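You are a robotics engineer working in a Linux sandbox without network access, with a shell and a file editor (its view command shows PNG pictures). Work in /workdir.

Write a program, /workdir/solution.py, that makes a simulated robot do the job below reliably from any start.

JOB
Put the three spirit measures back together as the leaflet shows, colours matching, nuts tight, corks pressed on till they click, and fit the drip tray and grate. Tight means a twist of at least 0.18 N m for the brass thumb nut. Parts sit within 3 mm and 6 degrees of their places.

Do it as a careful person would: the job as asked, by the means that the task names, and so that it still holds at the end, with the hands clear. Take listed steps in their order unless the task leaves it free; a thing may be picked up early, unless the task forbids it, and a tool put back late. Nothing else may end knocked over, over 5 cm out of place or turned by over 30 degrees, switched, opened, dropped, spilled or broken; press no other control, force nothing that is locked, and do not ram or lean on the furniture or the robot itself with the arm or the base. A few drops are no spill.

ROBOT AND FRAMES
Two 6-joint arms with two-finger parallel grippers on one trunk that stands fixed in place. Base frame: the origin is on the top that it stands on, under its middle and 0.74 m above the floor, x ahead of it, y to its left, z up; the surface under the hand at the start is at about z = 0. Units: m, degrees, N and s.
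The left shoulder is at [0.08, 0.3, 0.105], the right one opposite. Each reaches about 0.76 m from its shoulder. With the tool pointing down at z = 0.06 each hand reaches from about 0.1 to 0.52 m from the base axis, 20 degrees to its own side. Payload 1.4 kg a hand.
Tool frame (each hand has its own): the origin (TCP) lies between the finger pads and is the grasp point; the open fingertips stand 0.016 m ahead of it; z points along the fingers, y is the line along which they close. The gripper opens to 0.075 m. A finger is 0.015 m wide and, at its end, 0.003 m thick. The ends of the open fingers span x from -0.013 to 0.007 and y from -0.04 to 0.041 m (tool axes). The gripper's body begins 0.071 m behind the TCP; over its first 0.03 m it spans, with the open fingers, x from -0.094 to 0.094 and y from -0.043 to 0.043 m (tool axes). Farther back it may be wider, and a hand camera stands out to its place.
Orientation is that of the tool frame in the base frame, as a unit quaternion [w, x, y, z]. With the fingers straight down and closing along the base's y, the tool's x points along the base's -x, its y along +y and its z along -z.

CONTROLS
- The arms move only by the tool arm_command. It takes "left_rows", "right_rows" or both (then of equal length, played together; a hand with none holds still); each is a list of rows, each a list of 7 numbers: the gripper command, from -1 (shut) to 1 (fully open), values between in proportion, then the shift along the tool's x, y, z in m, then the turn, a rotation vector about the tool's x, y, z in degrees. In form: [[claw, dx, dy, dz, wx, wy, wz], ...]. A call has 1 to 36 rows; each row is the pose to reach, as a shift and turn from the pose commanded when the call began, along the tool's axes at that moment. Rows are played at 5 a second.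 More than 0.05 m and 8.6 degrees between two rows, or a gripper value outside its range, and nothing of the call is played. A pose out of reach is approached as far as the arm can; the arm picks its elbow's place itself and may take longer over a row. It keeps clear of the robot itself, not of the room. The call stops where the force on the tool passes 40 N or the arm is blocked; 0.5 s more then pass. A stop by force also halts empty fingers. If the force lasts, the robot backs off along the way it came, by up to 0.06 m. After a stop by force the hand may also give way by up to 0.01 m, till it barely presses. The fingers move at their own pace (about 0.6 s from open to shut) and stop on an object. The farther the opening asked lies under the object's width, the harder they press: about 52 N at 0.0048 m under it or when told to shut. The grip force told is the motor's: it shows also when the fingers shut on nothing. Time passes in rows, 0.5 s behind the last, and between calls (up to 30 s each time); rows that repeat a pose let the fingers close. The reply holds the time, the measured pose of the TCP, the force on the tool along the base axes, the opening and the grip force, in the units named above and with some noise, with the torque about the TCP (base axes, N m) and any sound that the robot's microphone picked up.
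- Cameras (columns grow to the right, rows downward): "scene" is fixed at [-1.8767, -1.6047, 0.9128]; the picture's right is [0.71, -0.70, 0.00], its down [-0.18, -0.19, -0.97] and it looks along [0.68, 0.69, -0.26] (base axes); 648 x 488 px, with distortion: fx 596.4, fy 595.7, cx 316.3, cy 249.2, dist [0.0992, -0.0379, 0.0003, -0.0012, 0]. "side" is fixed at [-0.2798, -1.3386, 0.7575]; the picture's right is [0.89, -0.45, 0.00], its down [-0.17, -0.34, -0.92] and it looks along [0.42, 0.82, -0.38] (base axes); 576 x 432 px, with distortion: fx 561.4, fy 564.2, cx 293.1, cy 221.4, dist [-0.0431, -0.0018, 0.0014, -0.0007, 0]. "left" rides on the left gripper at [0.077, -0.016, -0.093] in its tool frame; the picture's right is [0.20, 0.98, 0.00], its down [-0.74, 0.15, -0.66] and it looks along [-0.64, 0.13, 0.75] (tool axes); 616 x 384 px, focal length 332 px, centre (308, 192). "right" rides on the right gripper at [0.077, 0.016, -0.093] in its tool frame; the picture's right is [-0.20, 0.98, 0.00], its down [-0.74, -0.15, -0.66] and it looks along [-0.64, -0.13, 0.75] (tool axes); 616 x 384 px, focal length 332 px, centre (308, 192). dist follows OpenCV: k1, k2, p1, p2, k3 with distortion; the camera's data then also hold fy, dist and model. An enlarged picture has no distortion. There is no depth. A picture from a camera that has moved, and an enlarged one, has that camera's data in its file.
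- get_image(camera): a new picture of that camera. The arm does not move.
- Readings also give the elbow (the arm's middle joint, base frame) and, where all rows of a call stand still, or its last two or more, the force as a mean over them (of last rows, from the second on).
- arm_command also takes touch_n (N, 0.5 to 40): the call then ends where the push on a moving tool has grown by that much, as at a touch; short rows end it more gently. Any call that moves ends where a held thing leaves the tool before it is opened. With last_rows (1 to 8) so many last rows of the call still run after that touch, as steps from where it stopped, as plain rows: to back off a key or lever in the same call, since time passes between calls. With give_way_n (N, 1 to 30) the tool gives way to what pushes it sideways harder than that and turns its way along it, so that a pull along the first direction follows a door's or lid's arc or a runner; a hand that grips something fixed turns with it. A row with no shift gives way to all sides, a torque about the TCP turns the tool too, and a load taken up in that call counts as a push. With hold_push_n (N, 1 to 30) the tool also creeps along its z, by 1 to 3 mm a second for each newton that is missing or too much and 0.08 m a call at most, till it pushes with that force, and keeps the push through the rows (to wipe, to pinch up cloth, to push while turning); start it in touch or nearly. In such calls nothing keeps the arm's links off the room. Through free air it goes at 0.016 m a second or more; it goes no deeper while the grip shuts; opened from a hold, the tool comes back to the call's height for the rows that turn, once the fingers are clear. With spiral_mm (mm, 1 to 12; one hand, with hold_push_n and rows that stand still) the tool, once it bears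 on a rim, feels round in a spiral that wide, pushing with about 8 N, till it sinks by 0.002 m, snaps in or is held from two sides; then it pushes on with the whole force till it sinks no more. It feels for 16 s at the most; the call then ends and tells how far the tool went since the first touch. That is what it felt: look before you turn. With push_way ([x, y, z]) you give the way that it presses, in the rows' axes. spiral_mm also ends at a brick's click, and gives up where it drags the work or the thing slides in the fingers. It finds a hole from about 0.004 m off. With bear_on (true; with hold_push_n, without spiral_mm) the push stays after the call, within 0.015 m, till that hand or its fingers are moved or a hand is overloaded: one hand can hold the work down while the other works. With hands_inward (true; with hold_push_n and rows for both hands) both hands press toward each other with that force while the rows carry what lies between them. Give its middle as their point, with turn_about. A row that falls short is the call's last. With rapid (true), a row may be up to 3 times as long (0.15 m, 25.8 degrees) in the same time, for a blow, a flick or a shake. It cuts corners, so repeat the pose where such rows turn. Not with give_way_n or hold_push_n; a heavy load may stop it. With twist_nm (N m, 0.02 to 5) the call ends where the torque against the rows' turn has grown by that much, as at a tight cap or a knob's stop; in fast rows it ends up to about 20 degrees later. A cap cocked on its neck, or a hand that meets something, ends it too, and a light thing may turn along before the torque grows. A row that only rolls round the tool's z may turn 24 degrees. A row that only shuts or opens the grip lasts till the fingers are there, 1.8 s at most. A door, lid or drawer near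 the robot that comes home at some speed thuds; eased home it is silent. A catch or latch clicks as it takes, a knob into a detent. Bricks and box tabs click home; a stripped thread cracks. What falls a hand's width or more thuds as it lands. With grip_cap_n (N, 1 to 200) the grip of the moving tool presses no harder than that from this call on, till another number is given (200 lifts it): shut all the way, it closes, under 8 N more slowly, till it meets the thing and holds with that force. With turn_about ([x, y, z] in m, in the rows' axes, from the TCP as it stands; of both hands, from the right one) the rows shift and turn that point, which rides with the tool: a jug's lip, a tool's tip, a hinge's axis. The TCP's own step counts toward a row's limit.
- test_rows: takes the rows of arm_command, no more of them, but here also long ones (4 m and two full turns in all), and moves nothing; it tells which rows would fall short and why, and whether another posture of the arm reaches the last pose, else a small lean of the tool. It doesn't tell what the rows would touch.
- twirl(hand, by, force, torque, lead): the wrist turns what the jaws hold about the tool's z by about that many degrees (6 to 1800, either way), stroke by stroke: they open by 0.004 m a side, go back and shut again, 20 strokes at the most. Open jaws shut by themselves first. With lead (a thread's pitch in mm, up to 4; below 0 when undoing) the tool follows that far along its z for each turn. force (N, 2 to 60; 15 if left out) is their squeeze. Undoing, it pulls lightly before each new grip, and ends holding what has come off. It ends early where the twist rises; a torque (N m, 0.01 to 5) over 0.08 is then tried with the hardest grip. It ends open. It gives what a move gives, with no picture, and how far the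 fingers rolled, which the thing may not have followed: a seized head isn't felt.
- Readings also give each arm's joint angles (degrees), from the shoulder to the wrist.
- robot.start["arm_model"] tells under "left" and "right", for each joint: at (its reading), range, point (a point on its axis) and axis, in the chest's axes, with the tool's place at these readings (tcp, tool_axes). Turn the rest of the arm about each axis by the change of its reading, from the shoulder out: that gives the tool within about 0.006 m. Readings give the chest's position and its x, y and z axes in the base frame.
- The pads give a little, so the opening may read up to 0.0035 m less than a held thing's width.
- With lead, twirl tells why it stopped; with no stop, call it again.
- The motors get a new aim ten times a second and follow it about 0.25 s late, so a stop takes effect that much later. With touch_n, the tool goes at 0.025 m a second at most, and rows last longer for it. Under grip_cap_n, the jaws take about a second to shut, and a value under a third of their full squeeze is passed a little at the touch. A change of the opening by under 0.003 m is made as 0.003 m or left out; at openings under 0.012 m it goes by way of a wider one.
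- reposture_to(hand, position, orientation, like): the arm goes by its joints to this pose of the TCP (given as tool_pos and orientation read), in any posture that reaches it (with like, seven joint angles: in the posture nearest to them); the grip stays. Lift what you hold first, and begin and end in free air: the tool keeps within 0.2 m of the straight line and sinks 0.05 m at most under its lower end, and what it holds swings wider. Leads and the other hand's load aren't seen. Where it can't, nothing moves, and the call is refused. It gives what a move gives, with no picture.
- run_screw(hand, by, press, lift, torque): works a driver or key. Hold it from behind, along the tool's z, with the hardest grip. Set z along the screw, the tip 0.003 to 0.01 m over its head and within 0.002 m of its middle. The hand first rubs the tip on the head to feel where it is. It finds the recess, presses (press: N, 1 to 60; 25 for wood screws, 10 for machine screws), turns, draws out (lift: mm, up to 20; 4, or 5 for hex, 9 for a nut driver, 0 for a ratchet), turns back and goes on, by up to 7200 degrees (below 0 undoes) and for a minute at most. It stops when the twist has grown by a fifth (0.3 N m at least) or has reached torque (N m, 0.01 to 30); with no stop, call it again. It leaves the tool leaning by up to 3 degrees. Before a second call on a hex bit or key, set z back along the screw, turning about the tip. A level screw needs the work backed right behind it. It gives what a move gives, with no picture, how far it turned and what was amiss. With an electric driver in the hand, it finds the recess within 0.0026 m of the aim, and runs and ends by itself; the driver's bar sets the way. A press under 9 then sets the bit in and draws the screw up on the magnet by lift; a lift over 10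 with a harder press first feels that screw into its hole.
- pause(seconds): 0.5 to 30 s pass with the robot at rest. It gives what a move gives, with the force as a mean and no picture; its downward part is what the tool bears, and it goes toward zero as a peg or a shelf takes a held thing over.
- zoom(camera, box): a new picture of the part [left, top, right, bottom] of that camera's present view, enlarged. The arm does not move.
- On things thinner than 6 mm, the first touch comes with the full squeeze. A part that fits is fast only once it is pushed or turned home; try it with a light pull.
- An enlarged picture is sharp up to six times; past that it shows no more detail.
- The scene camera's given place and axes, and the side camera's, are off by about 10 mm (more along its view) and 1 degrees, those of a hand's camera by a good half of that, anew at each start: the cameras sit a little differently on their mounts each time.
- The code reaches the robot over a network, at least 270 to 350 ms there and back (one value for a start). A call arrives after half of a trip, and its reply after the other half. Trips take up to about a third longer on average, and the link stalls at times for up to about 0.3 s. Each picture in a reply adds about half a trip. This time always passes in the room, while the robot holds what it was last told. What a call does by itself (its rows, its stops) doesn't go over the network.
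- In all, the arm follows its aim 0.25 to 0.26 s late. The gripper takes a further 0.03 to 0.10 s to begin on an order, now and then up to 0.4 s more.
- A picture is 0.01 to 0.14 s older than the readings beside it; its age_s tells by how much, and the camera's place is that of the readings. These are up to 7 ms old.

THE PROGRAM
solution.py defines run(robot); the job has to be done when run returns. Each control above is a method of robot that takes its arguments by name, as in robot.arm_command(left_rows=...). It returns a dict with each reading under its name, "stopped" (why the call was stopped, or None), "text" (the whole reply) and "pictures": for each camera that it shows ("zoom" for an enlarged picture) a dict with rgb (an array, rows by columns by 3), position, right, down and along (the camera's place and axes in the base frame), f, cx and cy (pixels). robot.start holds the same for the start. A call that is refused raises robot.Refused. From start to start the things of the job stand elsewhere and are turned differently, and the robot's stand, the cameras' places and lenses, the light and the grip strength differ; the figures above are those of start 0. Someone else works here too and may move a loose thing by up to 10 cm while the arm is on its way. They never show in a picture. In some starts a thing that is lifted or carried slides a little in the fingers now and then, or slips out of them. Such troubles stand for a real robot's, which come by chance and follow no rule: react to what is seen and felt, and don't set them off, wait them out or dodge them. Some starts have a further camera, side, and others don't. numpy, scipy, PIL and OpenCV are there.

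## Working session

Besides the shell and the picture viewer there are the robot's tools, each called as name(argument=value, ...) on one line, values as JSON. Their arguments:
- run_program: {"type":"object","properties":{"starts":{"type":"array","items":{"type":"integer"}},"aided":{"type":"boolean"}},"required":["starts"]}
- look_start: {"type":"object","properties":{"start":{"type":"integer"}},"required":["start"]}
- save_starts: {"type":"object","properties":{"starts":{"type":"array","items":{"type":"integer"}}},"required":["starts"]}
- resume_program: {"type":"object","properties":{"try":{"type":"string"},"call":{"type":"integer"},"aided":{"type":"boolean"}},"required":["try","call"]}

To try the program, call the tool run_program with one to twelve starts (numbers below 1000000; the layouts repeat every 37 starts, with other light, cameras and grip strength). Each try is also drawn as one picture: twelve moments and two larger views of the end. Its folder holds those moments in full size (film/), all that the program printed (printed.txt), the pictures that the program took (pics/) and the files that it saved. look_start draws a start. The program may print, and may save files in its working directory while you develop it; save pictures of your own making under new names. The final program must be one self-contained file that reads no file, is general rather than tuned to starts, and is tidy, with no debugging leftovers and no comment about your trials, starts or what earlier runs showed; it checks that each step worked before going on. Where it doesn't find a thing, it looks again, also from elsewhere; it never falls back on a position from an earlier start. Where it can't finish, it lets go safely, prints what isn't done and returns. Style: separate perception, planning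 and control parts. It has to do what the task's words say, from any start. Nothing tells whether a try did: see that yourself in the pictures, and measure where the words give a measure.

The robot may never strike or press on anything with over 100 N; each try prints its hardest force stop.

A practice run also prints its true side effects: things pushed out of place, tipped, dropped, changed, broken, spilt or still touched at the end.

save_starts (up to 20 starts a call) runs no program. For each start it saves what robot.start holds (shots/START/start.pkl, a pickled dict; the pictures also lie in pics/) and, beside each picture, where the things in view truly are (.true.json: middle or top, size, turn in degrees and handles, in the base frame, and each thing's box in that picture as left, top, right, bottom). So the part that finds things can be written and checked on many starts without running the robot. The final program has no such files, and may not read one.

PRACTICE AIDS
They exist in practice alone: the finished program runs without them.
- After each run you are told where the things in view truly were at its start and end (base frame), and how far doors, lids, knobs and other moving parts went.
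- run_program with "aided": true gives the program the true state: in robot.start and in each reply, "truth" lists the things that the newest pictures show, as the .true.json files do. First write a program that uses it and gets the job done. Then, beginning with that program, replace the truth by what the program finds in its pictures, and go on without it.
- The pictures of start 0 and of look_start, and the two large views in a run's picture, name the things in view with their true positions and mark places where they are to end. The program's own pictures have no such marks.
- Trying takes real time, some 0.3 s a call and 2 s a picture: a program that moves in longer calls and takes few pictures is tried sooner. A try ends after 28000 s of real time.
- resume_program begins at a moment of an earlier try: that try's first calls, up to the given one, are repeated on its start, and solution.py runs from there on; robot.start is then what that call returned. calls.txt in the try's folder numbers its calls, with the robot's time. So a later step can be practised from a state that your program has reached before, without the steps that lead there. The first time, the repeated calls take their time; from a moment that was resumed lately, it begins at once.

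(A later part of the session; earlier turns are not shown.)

```bash
cd /workdir; cat src/plan.py src/arm.py
```

```text
# ---------------------------------------------------------------- planning: grasps, strokes and views

PARKED = (-40, -35, 5, 84, 0, 0)
FINGER_ROOM, RELEASE_ROOM, STAND_OFF, LIFT = 0.016, 0.012, 0.055, 0.05
MOST_STRAIN, RELAY_COST = 12, 2.5
STROKE_STEP = np.radians(2.5)
STIFFNESS = np.array([80, 80, 80, 10, 10, 10.0])        # of the joints (N m per radian)


def obstacles_in(scene, hand, without=None, bare=None, beside=None):
    """All that is in an arm's way, but for one loose part and for what is at one place.

    The other arm counts as parked, unless it is given."""
    obstacles, station, other = Obstacles(scene.room), scene.station, other_than(hand)
    posture, balls = (beside.posture, beside.balls) if beside else (mirrored(other, PARKED), hand_balls(other, FULL_OPENING))
    centres, radii = arm_balls(other, posture[None], balls[(balls[:, 3] > 0.02) | (np.arange(len(balls)) % 3 == 0)])
    obstacles.balls = np.vstack([obstacles.balls, np.c_[centres[0], radii + 0.02]])
    obstacles.add_post(*ARM_BASE[other][:2], 0.05, 0.15)
    if scene.room is None:
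        return obstacles
    obstacles.add_box(station, np.subtract(PLATE_LOW, (0, 0, 0.01)), (*PLATE_HIGH[:2], PLATE_HIGH[2] if bare == 'front' else RIB_TOP))
    obstacles.add_box(station, (*BEAM_LOW[:2], 0), BEAM_HIGH)
    for colour, y in ROD_Y.items():
        obstacles.add_box(station, (-0.052, y - 0.004, 0.046), (0, y + 0.004, 0.066))
        obstacles.add_post(*(station @ (0, y, 0))[:2], 0.004 * (colour != bare), ROD_TOP[colour])
        obstacles.add_post(*(station @ (0, y, 0))[:2], SEAT_RADIUS * (colour != bare), SEAT_TOP)
    fitted = [Part(kind, scene.goal(kind, place)) for kind, place in scene.fitted if place != bare]
    for part in fitted + [part for part in scene.loose if part is not without]:
        kind = part.kind
        if kind.round and part.upright:
            obstacles.add_post(*part.middle[:2], kind.half_size[0], part.middle[2] + kind.height / 2)
        else:
            obstacles.add_box(part.pose, (*-kind.half_size, 0), (*kind.half_size, kind.height))
    return obstacles


def backed(tool, distance):
    return tool @ Pose((0, 0, -distance))


def strain(hand, stages, obstacles, openings):
    """For arrays of tool poses, one array for each stage of a move: how cramped the move is (inf if impossible)."""
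    postures = [inverse(hand, stage.p, stage.R) for stage in stages]
    room = np.min([np.fmin(joint_room(q), np.degrees(q[..., 2]) + 72) for q in postures], axis=0)
    level = np.abs(stages[0].R[..., 2, 1]) < 0.1
    gap = np.where((room > 0) & level, 1.0, 0.0)
    for opening, q in itertools.product(np.unique(openings), postures):
        live = (gap > 0) & (openings == opening)
        if live.any():
            gap[live] = np.minimum(gap[live], obstacles.clearance(hand, q[live], hand_balls(hand, opening), 0.02))
    return np.where(gap > 0, (0.008 / gap.clip(1e-4)) ** 2 + (7 / room.clip(0.1)) ** 2, np.inf)


def tools_for(kind, pose, grasps):
    """The tool poses for all of a part's symmetries (rows) and the grasps (columns)."""
    return (pose @ kind.symmetries)[:, None] @ grasps


def table_strain(hand, kind, pose, grasps, obstacles):
    """For taking a part from where it lies or setting it down there."""
    tools = tools_for(kind, pose, grasps)
    cost = strain(hand, [tools, backed(tools, STAND_OFF), tools.raised(LIFT)], obstacles, kind.width_in(grasps) + FINGER_ROOM)
    lowest = np.minimum(*((tools @ Pose(corner)).p[..., 2] for corner in FINGER_TIP)) - (pose @ kind.hull)[:, 2].min()
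    return np.where(lowest > 0.0005, cost, np.inf)


def rims_of(kind, place):
    """The heights over its place at which a part can catch on the way down, each with the height it goes on to."""
    foot = goal_of(kind, place).p[2]
    if not kind.round:
        wall = TRAY.height - TRAY_FLOOR
        return [(RIB_TOP - foot, 0.0)] if kind is TRAY else [(wall, wall - 0.007), (wall - GRATE_LEGS, 0.0)]
    top, seat = ROD_TOP[place] - foot, SEAT_TOP - foot
    if kind in TUBES.values():
        return [(seat + FLOAT.height, seat + 0.007), (seat, 0.0)]
    if kind in HEADS.values():
        return [(top, SPIGOT + 0.007), (SPIGOT, 0.0)]
    return [{RING: (seat, 0.002), FLOAT: (top, 0.003), NUT: (top, NUT_REST), CORK: (top, 0.001)}[kind]]


def way_in(hand, kind, place, station):
    """The poses through which a part is brought to its place. A ring goes over its rod aslant."""
    goal = station @ goal_of(kind, place)
    if not kind.round:
        over = rims_of(kind, place)[0][0] + 0.006
        return [goal @ Pose(offset) for offset in ((-0.016, 0, 0.07), (-0.016, 0, over), (0, 0, over), (0, 0, 0))]
    top = ROD_TOP[place] - goal.p[2]
    if kind is RING:
        aslant = turn_by(0.42 * unit(np.cross(goal.p - ARM_BASE[hand], UP)))
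        return [Pose(goal.p + (top + 0.02) * UP, aslant @ goal.R), goal.raised(top - 0.05), goal.raised(0.005)]
    return [goal.raised(top + 0.014), goal.raised(max(0.0, top - 0.06) if kind is FLOAT else 0.0)]


def fitting_strain(hand, kind, place, grasps, station, obstacles):
    """For bringing a part to its place and leaving it there."""
    stages = [tools_for(kind, pose, grasps) for pose in way_in(hand, kind, place, station)[::-1]]
    return strain(hand, stages + [backed(stages[0], 0.04)], obstacles, kind.width + (0.01 if kind.round else 0.006))


def lean_of(grasps):
    return np.arctan2(-grasps.R[..., 2, 0], -grasps.R[..., 2, 2])


def dislike(kind):
    """For each grasp, how far its lean is from the one that serves that kind best."""
    best, weight = {RING: (-25, 2), CORK: (75, 1), TRAY: (0, 1), GRATE: (0, 1)}.get(kind, (25, 1))
    return 0.6 * weight ** 2 * (1 - np.exp(-(wrap(lean_of(kind.grasps) - np.radians(best)) / (0.4 * weight)) ** 2))


def staleness(tools, tried):
    """For an array of tool poses, a cost for being like those that have been tried."""
    return sum(1.5 * np.exp(-(np.linalg.norm(tools.p - tool.p, axis=-1) / 0.04) ** 2 - (3 - (tools.R * tool.R).sum((-2, -1))) / 0.15)
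               for tool in tried)


class Move:
    """One pick: the hand, the tool in the part's frame, and where the part is set down if not in its place."""

    def __init__(self, cost, hand, grasp, relay=None):
        self.cost, self.hand, self.grasp, self.relay = cost, hand, grasp, relay


def best_move(hand, kind, taking, leaving, relay=None, extra=0.0):
    total = sum(np.where(cost < MOST_STRAIN, cost, np.inf).min(0) for cost in (taking, leaving)) + dislike(kind)
    grasp = total.argmin()
    return Move(total[grasp] + extra, hand, kind.symmetries[taking[:, grasp].argmin()] @ kind.grasps[grasp], relay)


def free_poses(scene, kind, obstacles, rests, count=8):
    """Ways to lay a part between the arms, where there is bare table with room round it."""
    points = np.mgrid[0.12:0.52:0.02, -0.34:0.35:0.02, 0.02:0.03].reshape(3, -1).T
    ground = scene.room.ground
    room = obstacles.distance(points * (1, 1, 0.3)).clip(None, 0.08) - kind.half_size.min()
    merit = room - 0.12 * np.linalg.norm((points[:, :2] - (0.3, 0)) * (0.6, 1), axis=1)
    merit[(room < 0.02) | ~ndimage.binary_closing(ground.bare, disc(3))[ground.cells(points)]] = -np.inf
    ways = ways_to_rest(kind) if kind.round else [(kind.rests[0], yaw) for yaw in np.arange(6) * np.pi / 6]
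    poses = []
    for _ in range(count):
        if np.isfinite(merit.max()):
            spot = points[merit.argmax()]
            poses += [resting(rest, spot, yaw) for rest, yaw in ways if any(rest is wanted for wanted in rests)]
            merit[np.linalg.norm(points - spot, axis=1) < 0.06] = -np.inf
    return [pose for pose in poses if obstacles.distance(pose @ kind.hull + 0.005 * UP).min() > 0.012]


def plan_move(scene, part, place, tried):
    """The best next pick toward fitting a part: straight to its place, or to where it can be taken anew."""
    kind, grasps, loose = part.kind, part.kind.grasps, part in scene.loose
    table = {hand: obstacles_in(scene, hand, part, None if loose else place) for hand in HANDS}
    lying = part.pose.raised(0.003 if scene.on_station(part.middle) else -(part.pose @ kind.hull)[:, 2].min())
    taking = {hand: table_strain(hand, kind, lying, grasps, table[hand]) + staleness(tools_for(kind, lying, grasps), tried[hand])
              for hand in HANDS}
    fitting = {hand: fitting_strain(hand, kind, place, grasps, scene.station, obstacles_in(scene, hand, part, place))
               for hand in HANDS}
    moves = [best_move(hand, kind, taking[hand], fitting[hand]) for hand in HANDS]
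    able = [hand for hand in HANDS if taking[hand].min() < MOST_STRAIN]
    if loose and able and min(move.cost for move in moves) > RELAY_COST + 1:
        rests = kind.rests[:1] if kind is not CORK and part.pose.R[2, 2] > 0.7 else kind.rests
        for pose in free_poses(scene, kind, table[able[0]], rests):
            there = {hand: table_strain(hand, kind, pose, grasps, table[hand]) for hand in HANDS}
            onward = min(best_move(hand, kind, there[hand], fitting[hand]).cost for hand in HANDS)
            onward = min(onward, 30 + 10 * np.linalg.norm(pose.p - scene.station.p))
            moves += [best_move(hand, kind, taking[hand], there[hand], pose, onward + RELAY_COST) for hand in able]
    best = min(moves, key=lambda move: move.cost)
    return best if np.isfinite(best.cost) else None


def plan_laying(hand, held, poses, obstacles):
    """The tool's pose that lays the held part in the handiest of these poses, or None."""
    kind, grasp = held.kind, Pose.stack([held.pose.inv()])
    options = []
    for pose in poses:
        tools = tools_for(kind, pose, grasp)[:, 0]
        cost = strain(hand, [tools, backed(tools, 0.045), tools.raised(LIFT)], obstacles, kind.width_in(grasp) + RELEASE_ROOM)
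        options.append((cost.min(), tools[cost.argmin()]))
    cost, tool = min(options, key=lambda option: option[0], default=(np.inf, None))
    return tool if np.isfinite(cost) else None


def plan_stroke(scene, place):
    """The hand that can turn a nut farthest at one go, and its tool's poses on the way, in the nut's frame."""
    goal, options = scene.goal(NUT, place), []
    for hand, lean in itertools.product(HANDS, np.radians([35, 40, 45, 50])):
        turns = heading_of(goal.R.T @ (goal.p - ARM_BASE[hand])) + STROKE_STEP * np.arange(44, -45, -1)
        grasps = Pose(np.zeros((len(turns), 3)), about(2, turns)) @ grasp_at((0, 0, 0), 0, lean, 0)
        stages = [(goal @ grasps).raised(height) for height in (0.003, 0.012)]
        runs, count = ndimage.label(strain(hand, stages, obstacles_in(scene, hand, bare=place), NUT.width + RELEASE_ROOM) < 2)
        options += [(np.sum(runs == run) - 5 * lean, hand, grasps[runs == run]) for run in range(1, count + 1)]
    return max(options, key=lambda option: option[0], default=(0, None, []))[1:]


def clear_view_in(scene, place, hand, stroke):
    """The step of a stroke, near its middle, from which no other measure hides the nut."""
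    goal = scene.goal(NUT, place)
    eyes = (goal @ stroke @ nominal_mount(hand)).p
    free = obstacles_in(scene, hand, bare=place).in_view(goal @ NUT.middle, eyes, 0.04).clip(None, 0.025)
    return int(np.argmax(free - 0.0001 * np.abs(np.arange(len(stroke)) - len(stroke) // 2)))


def yielding(hand, q, force):
    """How far each joint has to be commanded ahead for the fingertips to press down with that force."""
    down = -force * UP
    return jacobian(hand, q).T @ np.r_[down, np.cross(forward(hand, q).R @ FINGER_TIP[0], down)] / STIFFNESS


def plan_press(scene, place):
    """The hand that presses a cork home best, and its tool's pose with the fingertips at the cork's foot."""
    goal, options = scene.goal(CORK, place), []
    for hand in HANDS:
        turn, lean = np.radians(np.mgrid[-60:61:10, 10:61:2.5].reshape(2, -1))
        tools = Pose(np.tile(goal.p, (len(lean), 1)), tool_axes(heading_of(goal.p - ARM_BASE[hand]) + turn, lean))
        tools = tools @ Pose(-FINGER_TIP[0])
        stages = [tools.raised(CORK.height + height) for height in (-0.004, 0.025)]
        cost = strain(hand, stages, obstacles_in(scene, hand, bare=place), 0.004)
        for i in np.flatnonzero(cost < MOST_STRAIN):
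            q = inverse(hand, stages[0].p[i], tools.R[i])
            ahead = yielding(hand, q, 25)
            options.append((cost[i] + 6 * np.abs(ahead).max() + max(0, -joint_room(q + ahead)) / 2, hand, goal.inv() @ tools[i]))
    return min(options, key=lambda option: option[0], default=(0, None, None))[1:]


def plan_retreat(hand, tool, obstacles, balls, distance):
    """The tool's pose that far back or up, whichever leaves the arm more room on the way, or None."""
    options = []
    for upward in (0, 0.5, 1):
        way = unit(upward * UP - (1 - upward) * tool.R[:, 2]) * distance
        q = inverse(hand, tool.p + way * np.linspace(0.25, 1, 4)[:, None], tool.R)
        if (joint_room(q) > 0).all():
            options.append((obstacles.clearance(hand, q, balls, 0.02).clip(None, 0.006).mean() - 0.001 * upward, tool.shifted(way)))
    return max(options, key=lambda option: option[0], default=(0, None))[1]


def view_posture(hand, point, start, obstacles, distance=0.27, elevation=60, azimuth=None, across=np.zeros(3), seed=0):
    """A posture from which the camera has the point in free view, just clear of the fingertips, and its cost.

    It prefers to look from the given azimuth, and across the given direction."""
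    random, count, mount = np.random.default_rng(seed), 2500, nominal_mount(hand)
    around = random.uniform(-np.pi, np.pi, count) if azimuth is None else azimuth + random.normal(size=count) * 0.25
    up = np.radians(elevation + 12 * random.normal(size=count)).clip(0.3, 1.5)
    scale = np.exp(0.15 * random.normal(size=count))
    eyes = point + (distance * scale)[:, None] * np.c_[np.cos(around) * np.cos(up), np.sin(around) * np.cos(up), np.sin(up)]
    R = (about(2, around) @ about(1, -np.pi / 2 - up) @ about(2, random.uniform(-np.pi, np.pi, count))
         @ turn_between(unit([0, -0.18, 1]), UP) @ mount.R.T)
    q = inverse(hand, eyes - R @ mount.p, R)
    cost = ((up - np.radians(elevation)) / 0.3) ** 2 + (np.log(scale) / 0.2) ** 2 + 2 * travel(start, q)
    cost += 8 * (unit(eyes - point) @ across) ** 2
    if azimuth is not None:
        cost += (wrap(around - azimuth) / 0.3) ** 2
    order = np.argsort(np.where((joint_room(q) > 5) & (q[:, 2] > -1.1), cost, np.inf))[:200]
    order = order[(joint_room(q[order]) > 5) & (obstacles.clearance(hand, q[order], hand_balls(hand, FULL_OPENING)) > 0.035)]
    if not len(order):
        return None, np.inf
    cost = cost[order] + 6 * (1 - obstacles.in_view(point, eyes[order], 0.06) / 0.025).clip(0, 1.5)
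    return q[order[cost.argmin()]], cost.min()


# ---------------------------------------------------------------- control: one arm

ROW_TIME, ROW_SHIFT, ROW_TURN = 0.2, 0.044, np.radians(7.8)


class Trouble(Exception):
    """A step that did not go as it should."""


def dead_band(hand, q):
    """How far friction holds each joint behind its command."""
    return np.radians([0.22, 0.3, 0.2, 0.25, 0.27, 0.22] + np.abs(gravity_torques(hand, q)) * [0, 0.05, 0.05, 0.12, 0, 0])


def rows_along(hand, corners, pace=1.0):
    """Postures, one for each row, along a joint path; they start and end gently."""
    fine = np.vstack([np.linspace(a, b, 25)[:-1] for a, b in zip(corners, corners[1:])] + [corners[-1]])
    places, axes = arm_frames(hand, fine)
    turns = np.linalg.norm(turn_of(axes[-1][1:] @ axes[-1][:-1].swapaxes(1, 2)), axis=1)
    shifts = np.linalg.norm(np.diff(places[-1], axis=0), axis=1)
    joints = np.abs(np.diff(fine, axis=0)).max(1)
    done = np.r_[0, np.cumsum(np.max([shifts / ROW_SHIFT, turns / ROW_TURN, joints / 0.2], axis=0) / pace + 1e-9)]
    count = int(done[-1] + 1.4) + 1
    steps = np.minimum(1, np.minimum(0.55 * np.arange(1, count + 1), 0.4 * np.arange(count, 0, -1)))
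    return np.array([np.interp(np.cumsum(steps) / steps.sum() * done[-1], done, column) for column in fine.T]).T


def in_short_steps(start, poses):
    """The poses, with more put between those that lie too far apart for one row."""
    rows = []
    for before, pose in zip([start, *poses], poses):
        step = pose.offset_from(before, before.p)
        count = int(max(np.linalg.norm(step[:3]) / ROW_SHIFT, np.linalg.norm(step[3:]) / ROW_TURN) / 1.08) + 1
        rows += [before.toward(pose, (i + 1) / count) for i in range(count)]
    return rows


class Arm:
    """An arm with its gripper and camera. Poses and postures are true ones, unless they are called readings."""

    def __init__(self, robot, hand, calibration):
        self.robot, self.hand, self.calibration = robot, hand, calibration
        self.opening, self.held = FULL_OPENING, None      # the held part's pose is in the tool frame
        self.reply, self.heard = robot.start, ''
        self.commanded = self.read_pose()
        self.lens = robot.start['pictures'][hand]
        self.table_tint = table_tint(self.lens['rgb'])

    def read_pose(self):
        w, x, y, z = self.reply[self.hand + '_orientation']
        return Pose(self.reply[self.hand + '_tool_pos'], Rotation.from_quat([x, y, z, w]).as_matrix())

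    @property
    def reading(self):
        """The joint readings, refined by the tool's place, which is read more finely."""
        yaw, shoulder, _, elbow, pitch, swing, roll = np.radians(self.reply[self.hand + '_joint angles'])
        side = side_of(self.hand)
        q = np.array([side * yaw, shoulder, elbow - np.pi / 2, pitch, side * (np.pi / 2 - swing), side * roll])
        return q + np.linalg.pinv(jacobian(self.hand, q)[:3], 0.05) @ (self.read_pose().p - forward(self.hand, q).p)

    @property
    def posture(self):
        return self.reading + self.calibration.stray(self.hand, self.reading)

    @property
    def pose(self):
        return forward(self.hand, self.posture)

    @property
    def parked(self):
        return travel(self.posture, mirrored(self.hand, PARKED)) < 0.03

    @property
    def eye(self):
        return self.calibration.camera(self.hand, self.reading).p

    @property
    def gap(self):
        return self.reply[self.hand + '_finger_gap']

    @property
    def force(self):
        return np.array(self.reply[self.hand + '_contact_force'])

    @property
    def twist(self):
        """The torque against a clockwise turn, seen from above."""
        return self.reply[self.hand + '_wrist_torque'][2]

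    @property
    def carried(self):
        """The held part where it is now."""
        return Part(self.held.kind, self.pose @ self.held.pose)

    @property
    def balls(self):
        load = self.held and np.insert(self.held.pose @ self.held.kind.cells, 3, self.held.kind.cell_radius, axis=1)
        return hand_balls(self.hand, max(self.gap, self.opening), load)

    def reading_for(self, posture):
        return np.clip(posture - self.calibration.stray(self.hand, posture), JOINT_LOW, JOINT_HIGH)

    def posture_for(self, pose):
        posture = inverse(self.hand, pose.p, pose.R)
        if joint_room(posture) < -1:
            raise Trouble('the pose is out of reach')
        return posture

    def call(self, name, **arguments):
        before = self.reading
        try:
            self.reply = getattr(self.robot, name)(**arguments)
        except self.robot.Refused as refusal:
            raise Trouble(f'a call was refused: {refusal}') from refusal
        self.heard += str(self.reply.get('heard', ''))
        self.calibration.moved(self.hand, travel(before, self.reading))

    def fix_command(self):
        """Makes the commanded pose a known one. Only for free air."""
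        self.commanded = self.read_pose()
        self.call('reposture_to', hand=self.hand, position=self.reply[self.hand + '_tool_pos'],
                  orientation=self.reply[self.hand + '_orientation'], like=self.reply[self.hand + '_joint angles'])

    def play(self, poses, **options):
        """Commands the poses, given as readings, row by row. Tells whether a touch or twist that was asked for ended it."""
        poses = in_short_steps(self.commanded, poses)
        for first in range(0, len(poses), 36):
            batch = [self.commanded.inv() @ pose for pose in poses[first:first + 36]]
            rows = [[2 * self.opening / FULL_OPENING - 1, *pose.p, *np.degrees(turn_of(pose.R))] for pose in batch]
            self.call('arm_command', **{self.hand + '_rows': np.array(rows).tolist()}, **options)
            why = self.reply['stopped'] or ('out of reach' if 'out of reach' in self.reply['text'] else None)
            self.commanded = self.read_pose() if why else poses[first + len(batch) - 1]
            if why and 'left the tool' not in why and options.keys() & {'touch_n', 'twist_nm'}:
                return True
            if why:
                raise Trouble(f'the {self.hand} arm was held up: {why}')
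        return False

    def follow(self, corners, pace=1.0):
        """Moves by the joints from the present command through the postures."""
        start = inverse(self.hand, self.commanded.p, self.commanded.R)
        start = start if joint_room(start) > -1 else self.reading
        corners = np.array([start] + [self.reading_for(q) for q in corners])
        self.play([forward(self.hand, q) for q in rows_along(self.hand, corners, pace)])

    def go(self, posture, obstacles, opening=None):
        """Moves round the obstacles to the posture, where the fingers are to have that opening."""
        wanted = self.opening if opening is None else opening
        if wanted < self.opening - 0.002:
            self.set_opening(wanted)
        path = plan_path(self.hand, self.posture, posture, obstacles, self.balls)
        if path is None:
            raise Trouble(f'the {self.hand} arm has no free way')
        self.follow(path[1:])
        if wanted > self.opening + 0.002:
            self.set_opening(wanted)

    def trace(self, poses, **options):
        """Passes through the poses, one a row, with each joint commanded ahead by its friction."""
        postures = np.array([self.reading] + [self.reading_for(self.posture_for(pose)) for pose in poses])
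        lead, commands = np.nan_to_num(inverse(self.hand, self.commanded.p, self.commanded.R) - postures[0]), []
        for before, q in zip(postures, postures[1:]):
            band = dead_band(self.hand, q)
            lead = np.clip(lead + 4 * (q - before), -band, band)
            commands.append(forward(self.hand, np.clip(q + lead, JOINT_LOW, JOINT_HIGH)))
        return self.play(commands, **options)

    def slide(self, goal, speed=0.06, **options):
        """Moves the tool in a straight line."""
        start = self.pose
        way = goal.offset_from(start, start.p)
        count = int(max(np.linalg.norm(way[:3]) / (speed * ROW_TIME), np.linalg.norm(way[3:]) / 0.08)) + 1
        shares = np.arange(1, count + 1) / count
        return self.trace([start.toward(goal, share) for share in np.r_[shares[:-1], 1 - 0.25 / count, 1]], **options)

    def settle(self, goal, tolerance=0.0007, tries=5):
        """Nudges the command until the tool, or what it holds, rests at the goal or meets something; height counts half."""
        force, lever = self.force, 0.12 if self.held and not self.held.kind.round else 0.03
        for _ in range(tries):
            pivot = self.carried.pose.p if self.held else self.pose.p
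            miss = goal.offset_from(self.pose, pivot)
            if np.linalg.norm(miss * (1, 1, 0.5, lever, lever, lever)) < tolerance or np.linalg.norm(self.force - force) > 12:
                break
            self.play([self.commanded.nudged(0.85 * miss, pivot + self.commanded.p - self.pose.p)])

    def relax(self):
        """Stops pressing on whatever the tool touches."""
        self.play([self.read_pose().raised(0.0004)])

    def set_opening(self, opening, **options):
        self.opening = float(np.clip(opening, 0, FULL_OPENING))
        self.play([self.commanded], **options)

    def picture(self, point=None, span=0.06):
        """A new picture; with a point, an enlarged one that shows 'span' metres from top to bottom around it."""
        if point is None:
            data = self.robot.get_image(camera=self.hand)['pictures'][self.hand]
        else:
            lens = self.lens
            size = np.array(lens['rgb'].shape[1::-1])
            local = self.calibration.camera(self.hand, self.reading).inv() @ point
            half = size / 2 * np.clip(span * lens['f'] / local[2] / size[1], 1 / 6, 1)
            middle = np.clip((lens['cx'], lens['cy']) + lens['f'] * local[:2] / local[2], half, size - half)
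            box = np.r_[middle - half, middle + half].round().astype(int).tolist()
            data = self.robot.zoom(camera=self.hand, box=box)['pictures']['zoom']
        return self.framed(data)

    def framed(self, data):
        """The picture with its camera's true pose, and with the hand marked as hiding what lies behind it."""
        picture = Picture(data, self.calibration.mounts[self.hand])
        picture.hand, picture.reading, picture.tint = self.hand, self.reading, tint_of(picture.rgb) - self.table_tint
        for hull in FINGER_HULLS:
            for side in (1, -1):
                picture.block((hull + (0, self.gap / 2, 0)) * (1, side, 1), 0.0005)
        picture.block(PALM_HULL)
        picture.camera = self.calibration.camera(self.hand, self.reading)
        return picture
```

```bash
cd /workdir; cat src/look.py src/log.py
```

```text
# ---------------------------------------------------------------- control: moving and looking

SURVEY = [(yaw, -25, -3, 84, 40, 105) for yaw in (-20, 10, 40, 80, -55, -95, -135)]
REAR_SURVEY = [(yaw, -25, -3, 84, -40, -105) for yaw in (-100, -142)] + [(115, -32, 0, 84, 40, 105), (125, -40, 12, 84, -20, -80)]
PADS = np.array([-0.003, 0.0, 0.009])       # where the fingers hold a part (tool frame)
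HELD = np.array([0.003, 0.0007, 0.003, 0.015, 0.08, 0.03])      # how far a part may sit from where it was (tool axes)
SEATED = np.array([0.002, 0.002, 0.01, 0.04, 0.04, 0.05])      # and from the place where it was left


def span_for(kind):
    """How much an enlarged picture of such a part shows."""
    return 1.3 * max(kind.height, 2 * kind.half_size[0]) + 0.02 if kind.round else 0.2


class Scout:
    """Moves and looks with one arm at a time, while the other waits out of the way or watches."""

    def __init__(self, robot):
        self.scene = Scene()
        self.arms = {hand: Arm(robot, hand, self.scene.calibration) for hand in HANDS}
        self.arm = self.arms['left']

    @property
    def other(self):
        return self.arms[other_than(self.arm.hand)]

    def obstacles(self, arm=None, **exceptions):
        hand = (arm or self.arm).hand
        return obstacles_in(self.scene, hand, beside=self.arms[other_than(hand)], **exceptions)

    def park(self, arm):
        if not arm.parked:
            arm.go(mirrored(arm.hand, PARKED), self.obstacles(arm))

    def use(self, hand):
        """Puts that arm to work, with the other out of the way."""
        self.park(self.arms[other_than(hand)])
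        self.arm = self.arms[hand]
        return self.arm

    def retreat(self, distance=0.045, **exceptions):
        arm = self.arm
        tool = plan_retreat(arm.hand, arm.pose, self.obstacles(**exceptions), arm.balls, distance)
        if tool is not None:
            arm.slide(tool, 0.1)

    @staticmethod
    def rise(arm):
        """From the start, straight up and back, before anything is known about the table."""
        x, y, z = arm.commanded.p
        arm.play([Pose((x - 0.0008 * lean, y, max(z, 0.13 + 0.0046 * lean)), tool_axes(0, np.radians(lean)))
                  for lean in (1, 6, 11, 16, 22, 28, 34, 40)])
        arm.fix_command()
        arm.follow([mirrored(arm.hand, PARKED)])

    def find_mount(self):
        arm = self.arm
        for posture in SURVEY[:3]:
            arm.follow([mirrored(arm.hand, posture)])
            picture = arm.picture(arm.pose @ (0, 0, 0.005), 0.065)
            picture.camera, picture.blocked[:] = nominal_mount(arm.hand), 0
            mount = fit_mount(arm.hand, [picture])
            if mount is not None:
                self.scene.calibration.mounts[arm.hand] = mount
                return
        raise Trouble(f'the {arm.hand} camera does not make out its fingers')

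    def sweep(self, postures):
        """Wide pictures from those of the postures that can be reached."""
        arm, pictures = self.arm, []
        for posture in postures:
            obstacles, posture = self.obstacles(), mirrored(arm.hand, posture)
            if obstacles.clearance(arm.hand, posture, hand_balls(arm.hand, 0))[0] > 0.02:
                arm.go(posture, obstacles, 0)
                pictures.append(arm.picture())
        return pictures

    def survey(self):
        """Finds the station, where the hands truly are, the loose parts and the room."""
        scene, views = self.scene, {}
        for arm in self.arms.values():
            self.rise(arm)
        for hand in HANDS:
            self.use(hand)
            self.find_mount()
            views[hand] = self.sweep(SURVEY)
        found = {hand: find_station(views[hand]) for hand in HANDS}
        nearer, farther = sorted(HANDS, key=lambda hand: -found[hand][0])
        if found[nearer][0] < 0.45:
            raise Trouble('the station is nowhere to be seen')
        scene.calibration.place_station(found[nearer][1])
        for hand in (nearer, farther):
            for view in clearest(views[hand], scene.station @ corners_of(BEAM_LOW, BEAM_HIGH), 2):
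                scene.calibration.moved(hand, 0.1)
                scene.correct([view])
                scene.locate_station([view])
        views = views[nearer] + views[farther]
        scene.correct(views)
        scene.take_in(views)
        scene.room = Room(scene.station)
        scene.room.take_in(views, scene.loose)
        for hand in HANDS[::-1]:
            self.use(hand)
            self.calibrate()

    def view_from(self, point, distance, elevation, turn):
        """Brings the camera to see a point from that far and high, turned so far from the arm's side, if it can."""
        arm, obstacles = self.arm, self.obstacles()
        posture, _ = view_posture(arm.hand, point, arm.posture, obstacles, distance, elevation,
                                  heading_of(ARM_BASE[arm.hand] - point) + turn)
        if posture is not None:
            arm.go(posture, obstacles, FULL_OPENING)
        return posture is not None

    def watch(self, point, elevation):
        """Brings the other hand's camera to see a point across the working hand's line of sight, if it can."""
        watcher, obstacles = self.other, self.obstacles(self.other)
        if watcher.parked:
            posture, cost = view_posture(watcher.hand, point, watcher.posture, obstacles, 0.28, elevation, across=unit(self.arm.eye - point))
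            note('watch', round(cost, 1))
            if posture is not None:
                watcher.go(posture, obstacles, FULL_OPENING)
                self.scene.locate_station([self.side_picture(point)], point)

    def side_picture(self, point, span=None):
        """The watching hand's picture, with the working arm marked where it hides the point or what is before it."""
        arm, picture = self.arm, self.other.picture(span and point, span)
        centres, radii = arm_balls(arm.hand, arm.posture[None], hand_balls(arm.hand, arm.gap))
        picture.block_balls(centres[0], radii, np.linalg.norm(point - picture.camera.p) + (span / 4 if span else np.inf))
        return picture

    def calibrate(self):
        """Looks at the station from several sides, to learn how this arm strays from its readings."""
        for turn, elevation in ((0.7, 45), (-0.6, 45), (0, 32)):
            if self.view_from(self.scene.station @ (0, 0, 0.1), 0.3, elevation, turn):
                self.scene.locate_station([self.arm.picture()])

    def look_at(self, point, seed=0):
        """Brings a camera over the point and updates the parts there. Tells whether one could get there."""
        options = [(*view_posture(hand, point, arm.posture, obstacles_in(self.scene, hand), seed=seed), hand)
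                   for hand, arm in self.arms.items()]
        posture, _, hand = min(options, key=lambda option: option[1] + 4 * np.linalg.norm(point - ARM_BASE[option[2]]))
        if posture is not None:
            self.use(hand).go(posture, self.obstacles(), FULL_OPENING)
            self.scene.take_in([self.arm.picture()])
        return posture is not None

    def inspect(self, part, seed):
        """A close look at a spotted part. Returns what is there, or None."""
        scene, part.sure = self.scene, False
        reached = self.look_at(part.middle, seed)
        there = [other for other in scene.loose if overlap(part, other) and other.kind in relatives(part.kind) and not other.sure]
        scene.loose = [other for other in scene.loose if other not in there]
        kinds = scene.missing(relatives(part.kind)) or [part.kind]
        if reached and there:
            span = 0.16 if part.kind in TUBES.values() else span_for(part.kind) + 0.01
            seen = identify(scene.without_station(self.arm.picture(there[0].middle, span)), there[0], kinds)
            note('inspect', part.kind.name, '->', seen.kind.name, seen.middle, seen.pose.R[:, 2], round(seen.trust, 2))
            if seen.trust > 0.5:
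                scene.confirm(seen)
                return seen
        note('not there', part.kind.name, part.middle, reached, len(there))
        scene.dismissed += there
        return None

    def search(self):
        """Looks farther and farther afield, yielding after each look."""
        scene = self.scene
        for part in scene.dismissed[-2:]:
            scene.dismissed = []
            yield self.look_at(part.middle, seed=99)
        for y in (0.06, -0.06):
            scene.dismissed = []
            yield self.look_at(scene.station @ (0.085, y, 0))
        for postures, hand in itertools.product((REAR_SURVEY, SURVEY), HANDS):
            self.use(hand)
            views, scene.dismissed = self.sweep(postures), []
            scene.take_in(views)
            scene.room.take_in(views, scene.loose)
            yield True

    def find(self, kind, but=()):
        """A loose part of this kind, freshly seen from near, but none of those given."""
        search = self.search()
        for look in range(40):
            spotted = [part for part in self.scene.candidates(kind) if part not in but]
            if spotted:
                part = self.inspect(spotted[0], look)
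                if part and part.kind is kind:
                    return part
            elif next(search, None) is None:
                break
        raise Trouble(f'no {kind.name} is to be found')

    def see_held(self, picture=None):
        """Measures how the part sits in the fingers; if it has slid, it is sought farther off."""
        arm = self.arm
        kind, tool, guess = arm.held.kind, arm.pose, arm.carried.pose
        picture = picture or arm.picture(guess @ kind.middle, span_for(kind))
        axes, pads = np.kron(np.eye(2), tool.R), tool @ PADS
        fit = fit_shape([picture], kind.shape, guess, axes @ np.diag(HELD ** 2) @ axes.T, pads, 0.006)
        if likeness(picture, kind, fit) < 0.62:
            starts = [guess.nudged(np.r_[0, 0, 0, tool.R[:, 1] * turn], pads) for turn in np.radians(np.arange(-45, 46, 5))]
            other = fit_shape([picture], kind.shape, guess, axes @ np.diag((3 * HELD) ** 2) @ axes.T, pads, 0.014, starts)
            fit = other if likeness(picture, kind, other) > likeness(picture, kind, fit) + 0.04 else fit
        x = (tool.inv() @ fit.pose).offset_from(arm.held.pose, PADS); note('  held', kind.name, x[:3] * 1000, np.degrees(x[3:]), round(likeness(picture, kind, fit), 2), fit.count, 'gap', arm.gap)
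        if likeness(picture, kind, fit) < 0.35:
            raise Trouble(f'the {kind.name} does not show in the fingers')
        arm.held = Part(kind, tool.inv() @ fit.pose)

    def sight(self, place, height):
        """Measures the held part, and the station where the part's foot will be at that height over its place."""
        arm, kind = self.arm, self.arm.held.kind
        point = self.scene.goal(kind, place).raised(height).p
        close = arm.picture((point + arm.carried.middle) / 2, span_for(kind) + 0.02)
        self.see_held(close)
        pictures = [close] if close.f < 1.3 * arm.lens['f'] else [arm.picture(), close]
        self.scene.locate_station([picture.without(arm.carried.pose @ kind.hull, grow=0.0005) for picture in pictures], point)
        if not self.other.parked:
            self.see_from_aside(close, point)

    def see_from_aside(self, close, point):
        """Measures the held part with both cameras: the watching one tells how far it is from the other."""
        arm, part = self.arm, self.arm.carried
        side = self.side_picture(part.middle, span_for(part.kind) + 0.04)
        located = self.scene.locate_station([side.without(part.pose @ part.kind.hull, grow=0.002)], point)
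        self.scene.correct([side, close])
        part, sight, spread = arm.carried, unit(part.middle - arm.eye), np.diag([0.0015] * 3 + [0.03] * 3) ** 2
        spread[:3, :3] += 0.006 ** 2 * np.outer(sight, sight)
        seen = fit_part(side, part.kind, part.pose, 0.012, spread, (0,) if part.kind.round else (0, -1.5, 1.5), [close])
        x = seen.pose.offset_from(part.pose, part.middle); note('  aside', x[:3] * 1000, np.degrees(x[3:]), round(seen.trust, 2), located)
        if located and seen.trust > 0.4:
            arm.held = Part(part.kind, arm.pose.inv() @ seen.pose)

    def picture_of_place(self, kind, place, height=0.0, span=None, aside=False):
        """A close picture of a part's place. Its camera is corrected by what shows of the station round the part."""
        scene, goal = self.scene, self.scene.goal(kind, place)
        picture = (self.side_picture if aside else self.arm.picture)(goal.raised(height) @ kind.middle, span or span_for(kind) + 0.04)
        scene.locate_station([picture.without(np.vstack([goal @ kind.hull, goal.raised(height) @ kind.hull]), grow=0.002)], goal.p)
        scene.correct([picture])
        return picture

    def looks_at(self, kind, place):
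        """Yields the part that was left at its place, as it shows from where the hands are and then from elsewhere."""
        scene, height, highest = self.scene, NUT_REST * (kind is NUT), rims_of(kind, place)[0][0] + 0.012
        pictures = [self.picture_of_place(kind, place, height, aside=aside) for aside in (True, False)[int(self.other.parked):]]
        if kind.round or len(pictures) > 1:
            yield fit_part(pictures[0], kind, scene.goal(kind, place).raised(height), 0.012, SEATED, others=pictures[1:])
        for hand, turn in itertools.product((self.arm.hand, self.other.hand), (0.6, -0.6)):
            self.use(hand)
            if self.view_from(scene.goal(kind, place).raised(highest / 2) @ kind.middle, 0.2, 35 if kind.round else 55, turn):
                picture = self.picture_of_place(kind, place, highest / 2, span_for(kind) + 0.04 + highest)
                part = seek_over(picture, kind, scene.goal(kind, place), highest)
                yield part if kind.round else fit_part(picture, kind, part.pose, 0.003, 2 * SEATED, others=pictures)
                pictures.append(picture)

    def examine(self, kind, place):
        """The part that was left at its place, as it sits there, or None. It takes two clear looks to find fault."""
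        scene, seen = self.scene, []
        for look, part in enumerate(self.looks_at(kind, place)):
            note('check', kind.name, place, np.array(scene.misfit(part, place)) * (1000, 1000, 57.3), scene.offset(part, place).p * 1000, round(part.trust, 2))
            if part.trust > 0.5 and scene.sits_right(part, place):
                return part
            seen.append(part)
            if look > 0 and sum(part.trust > 0.55 for part in seen) > 1:
                break
        return max((part for part in seen if part.trust > 0.4), key=lambda part: part.trust, default=None)

    def nut_gap(self, place, guess):
        """How far the nut is over its head."""
        picture, spread = self.picture_of_place(NUT, place, guess, 0.06), [0.002, 0.002, 0.004, 0.02, 0.02, 0.02]
        goals = [self.scene.goal(kind, place) for kind in (NUT, HEADS[place])]
        nut = fit_part(picture, NUT, goals[0].raised(guess), 0.007, spread)
        head = fit_part(picture.without(nut.pose @ NUT.hull), HEADS[place], goals[1], 0.006, spread)
        note('  gap', np.array([(nut.pose.p - goals[0].p)[2], (head.pose.p - goals[1].p)[2]]) * 1000, round(nut.trust, 2), round(head.trust, 2))
        if nut.trust < 0.35:
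            raise Trouble(f'the nut does not show on the {place} rod')
        return (nut.pose.p - goals[0].p)[2] - (head.pose.p - goals[1].p)[2] * (head.trust > 0.35)


# ---- development only
import pickle, time, traceback
np.set_printoptions(precision=4,suppress=True,linewidth=170)
class Logged:
    def __init__(s,r): s.r=r; s.start=r.start; s.Refused=r.Refused; s.log=[]; s.tag=None; s.truth=r.start.get('truth'); s.base=0; s.room=0; s.t=0; s.f=open('notes.txt','w',buffering=1); s.brief=[]
    def save(s): pickle.dump(dict(start={k:v for k,v in s.start.items() if k!='pictures'},log=s.log,base=s.base),open('log.pkl','wb'))
    def __getattr__(s,name):
        def call(**k):
            try: o=getattr(s.r,name)(**k)
            except s.Refused as e:
                note('REFUSED',name,e); s.log.append(dict(name=name,args=k,tag=s.tag,refused=str(e))); s.save(); raise
            s.log.append(dict(name=name,args=k,tag=s.tag,out={a:b for a,b in o.items() if a!='pictures'},pics={a:{c:d for c,d in b.items() if c!='rgb'} for a,b in o.get('pictures',{}).items()}))
            s.t=o.get('time_s',s.t)
            if o.get('pictures'): s.truth=o.get('truth')
            ex=[l for l in o['text'].split('\n') if not l.startswith(('left_','right_','chest','time','taken','stops so far')) and 'allow a turn' not in l and l.strip()]
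            if ex and not o.get('pictures'): note('  #',' | '.join(ex)[:200])
            if len(s.log)%100==0: s.save()
            return o
        return call
ROBOT=[None]
def note(*a):
    r=ROBOT[0]
    print('%4d'%(len(r.log)+r.base),*[np.round(x,1 if np.abs(x).max()>1.01 else 3) if isinstance(x,np.ndarray) else x for x in a],file=r.f)
    if a[0]=='TROUBLE': r.brief.append('%d %s'%(len(r.log)+r.base,str(a[1])[:70]))
class _P(pickle.Pickler):
    def persistent_id(s,o):
        if isinstance(o,Kind): return ('kind',o.name)
        if isinstance(o,Logged): return ('robot',0)
        if isinstance(o,type) and globals().get(o.__name__) is o and o.__name__!='Rotation': return ('class',o.__name__)
        if isinstance(o,Picture): return ('pic',0)
        if isinstance(o,Room): return ('room',0) if s.skip else None
class _U(pickle.Unpickler):
    def persistent_load(s,k):
        if k[0]=='kind': return [x for x in NEEDED if x.name==k[1]][0]
        if k[0]=='room': return _U(open(s.folder+'/room.pkl','rb')).load()
        return ROBOT[0] if k[0]=='robot' else globals()[k[1]] if k[0]=='class' else None
def keep(worker,name):
    r=ROBOT[0];n=len(r.log)+r.base;note('== state',name,'t=%d'%r.t,'cpu=%d'%time.process_time())
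    if name=='survey': note('   loose',*['%s%s%.2f'%(p.kind.name,p.middle[:2].round(2),p.trust) for p in worker.scene.loose])
    if r.room is not worker.scene.room.field:
        r.room=worker.scene.room.field;p=_P(open('room.pkl','wb'));p.skip=False;p.dump(worker.scene.room)
    p=_P(open(f'state_{n}.pkl','wb'));p.skip=True;p.dump(worker)
    if STOP_AFTER and name==STOP_AFTER: raise Trouble('asked to stop')
def restore(folder,n):
    u=_U(open(f'/workdir/runs/{folder}/state_{n}.pkl','rb'));u.folder='/workdir/runs/'+folder;w=u.load();ROBOT[0].base=n
    if type(w) is not _Fitter: w.__class__=_Fitter
    return w
_framed=Arm.framed
def _f(a,data):
    p=_framed(a,data);r=ROBOT[0];c=a.calibration
    r.log[-1]['view']=dict(hand=a.hand,cam=(p.camera.p,p.camera.R),mount=(c.mounts[a.hand].p,c.mounts[a.hand].R),state=c.state.copy(),cov=c.covariance.astype('f4'),tint=a.table_tint,held=a.held and (a.held.kind.name,a.held.pose.p,a.held.pose.R),blocked=cv2.imencode('.png',p.blocked)[1],reading=a.reading,gap=a.gap)
    return p
Arm.framed=_f
_run,_Fitter=run,Fitter
def run(robot):
    global Fitter
    r=ROBOT[0]=Logged(robot)
    if RESUME: w=restore(*RESUME);Fitter=lambda robot:w
    try: _run(r)
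    except Exception: traceback.print_exc(file=r.f);print(traceback.format_exc()[-500:])
    finally: r.save();print('t=%d calls=%d'%(r.t,len(r.log)),'; '.join(r.brief)[-600:])
```

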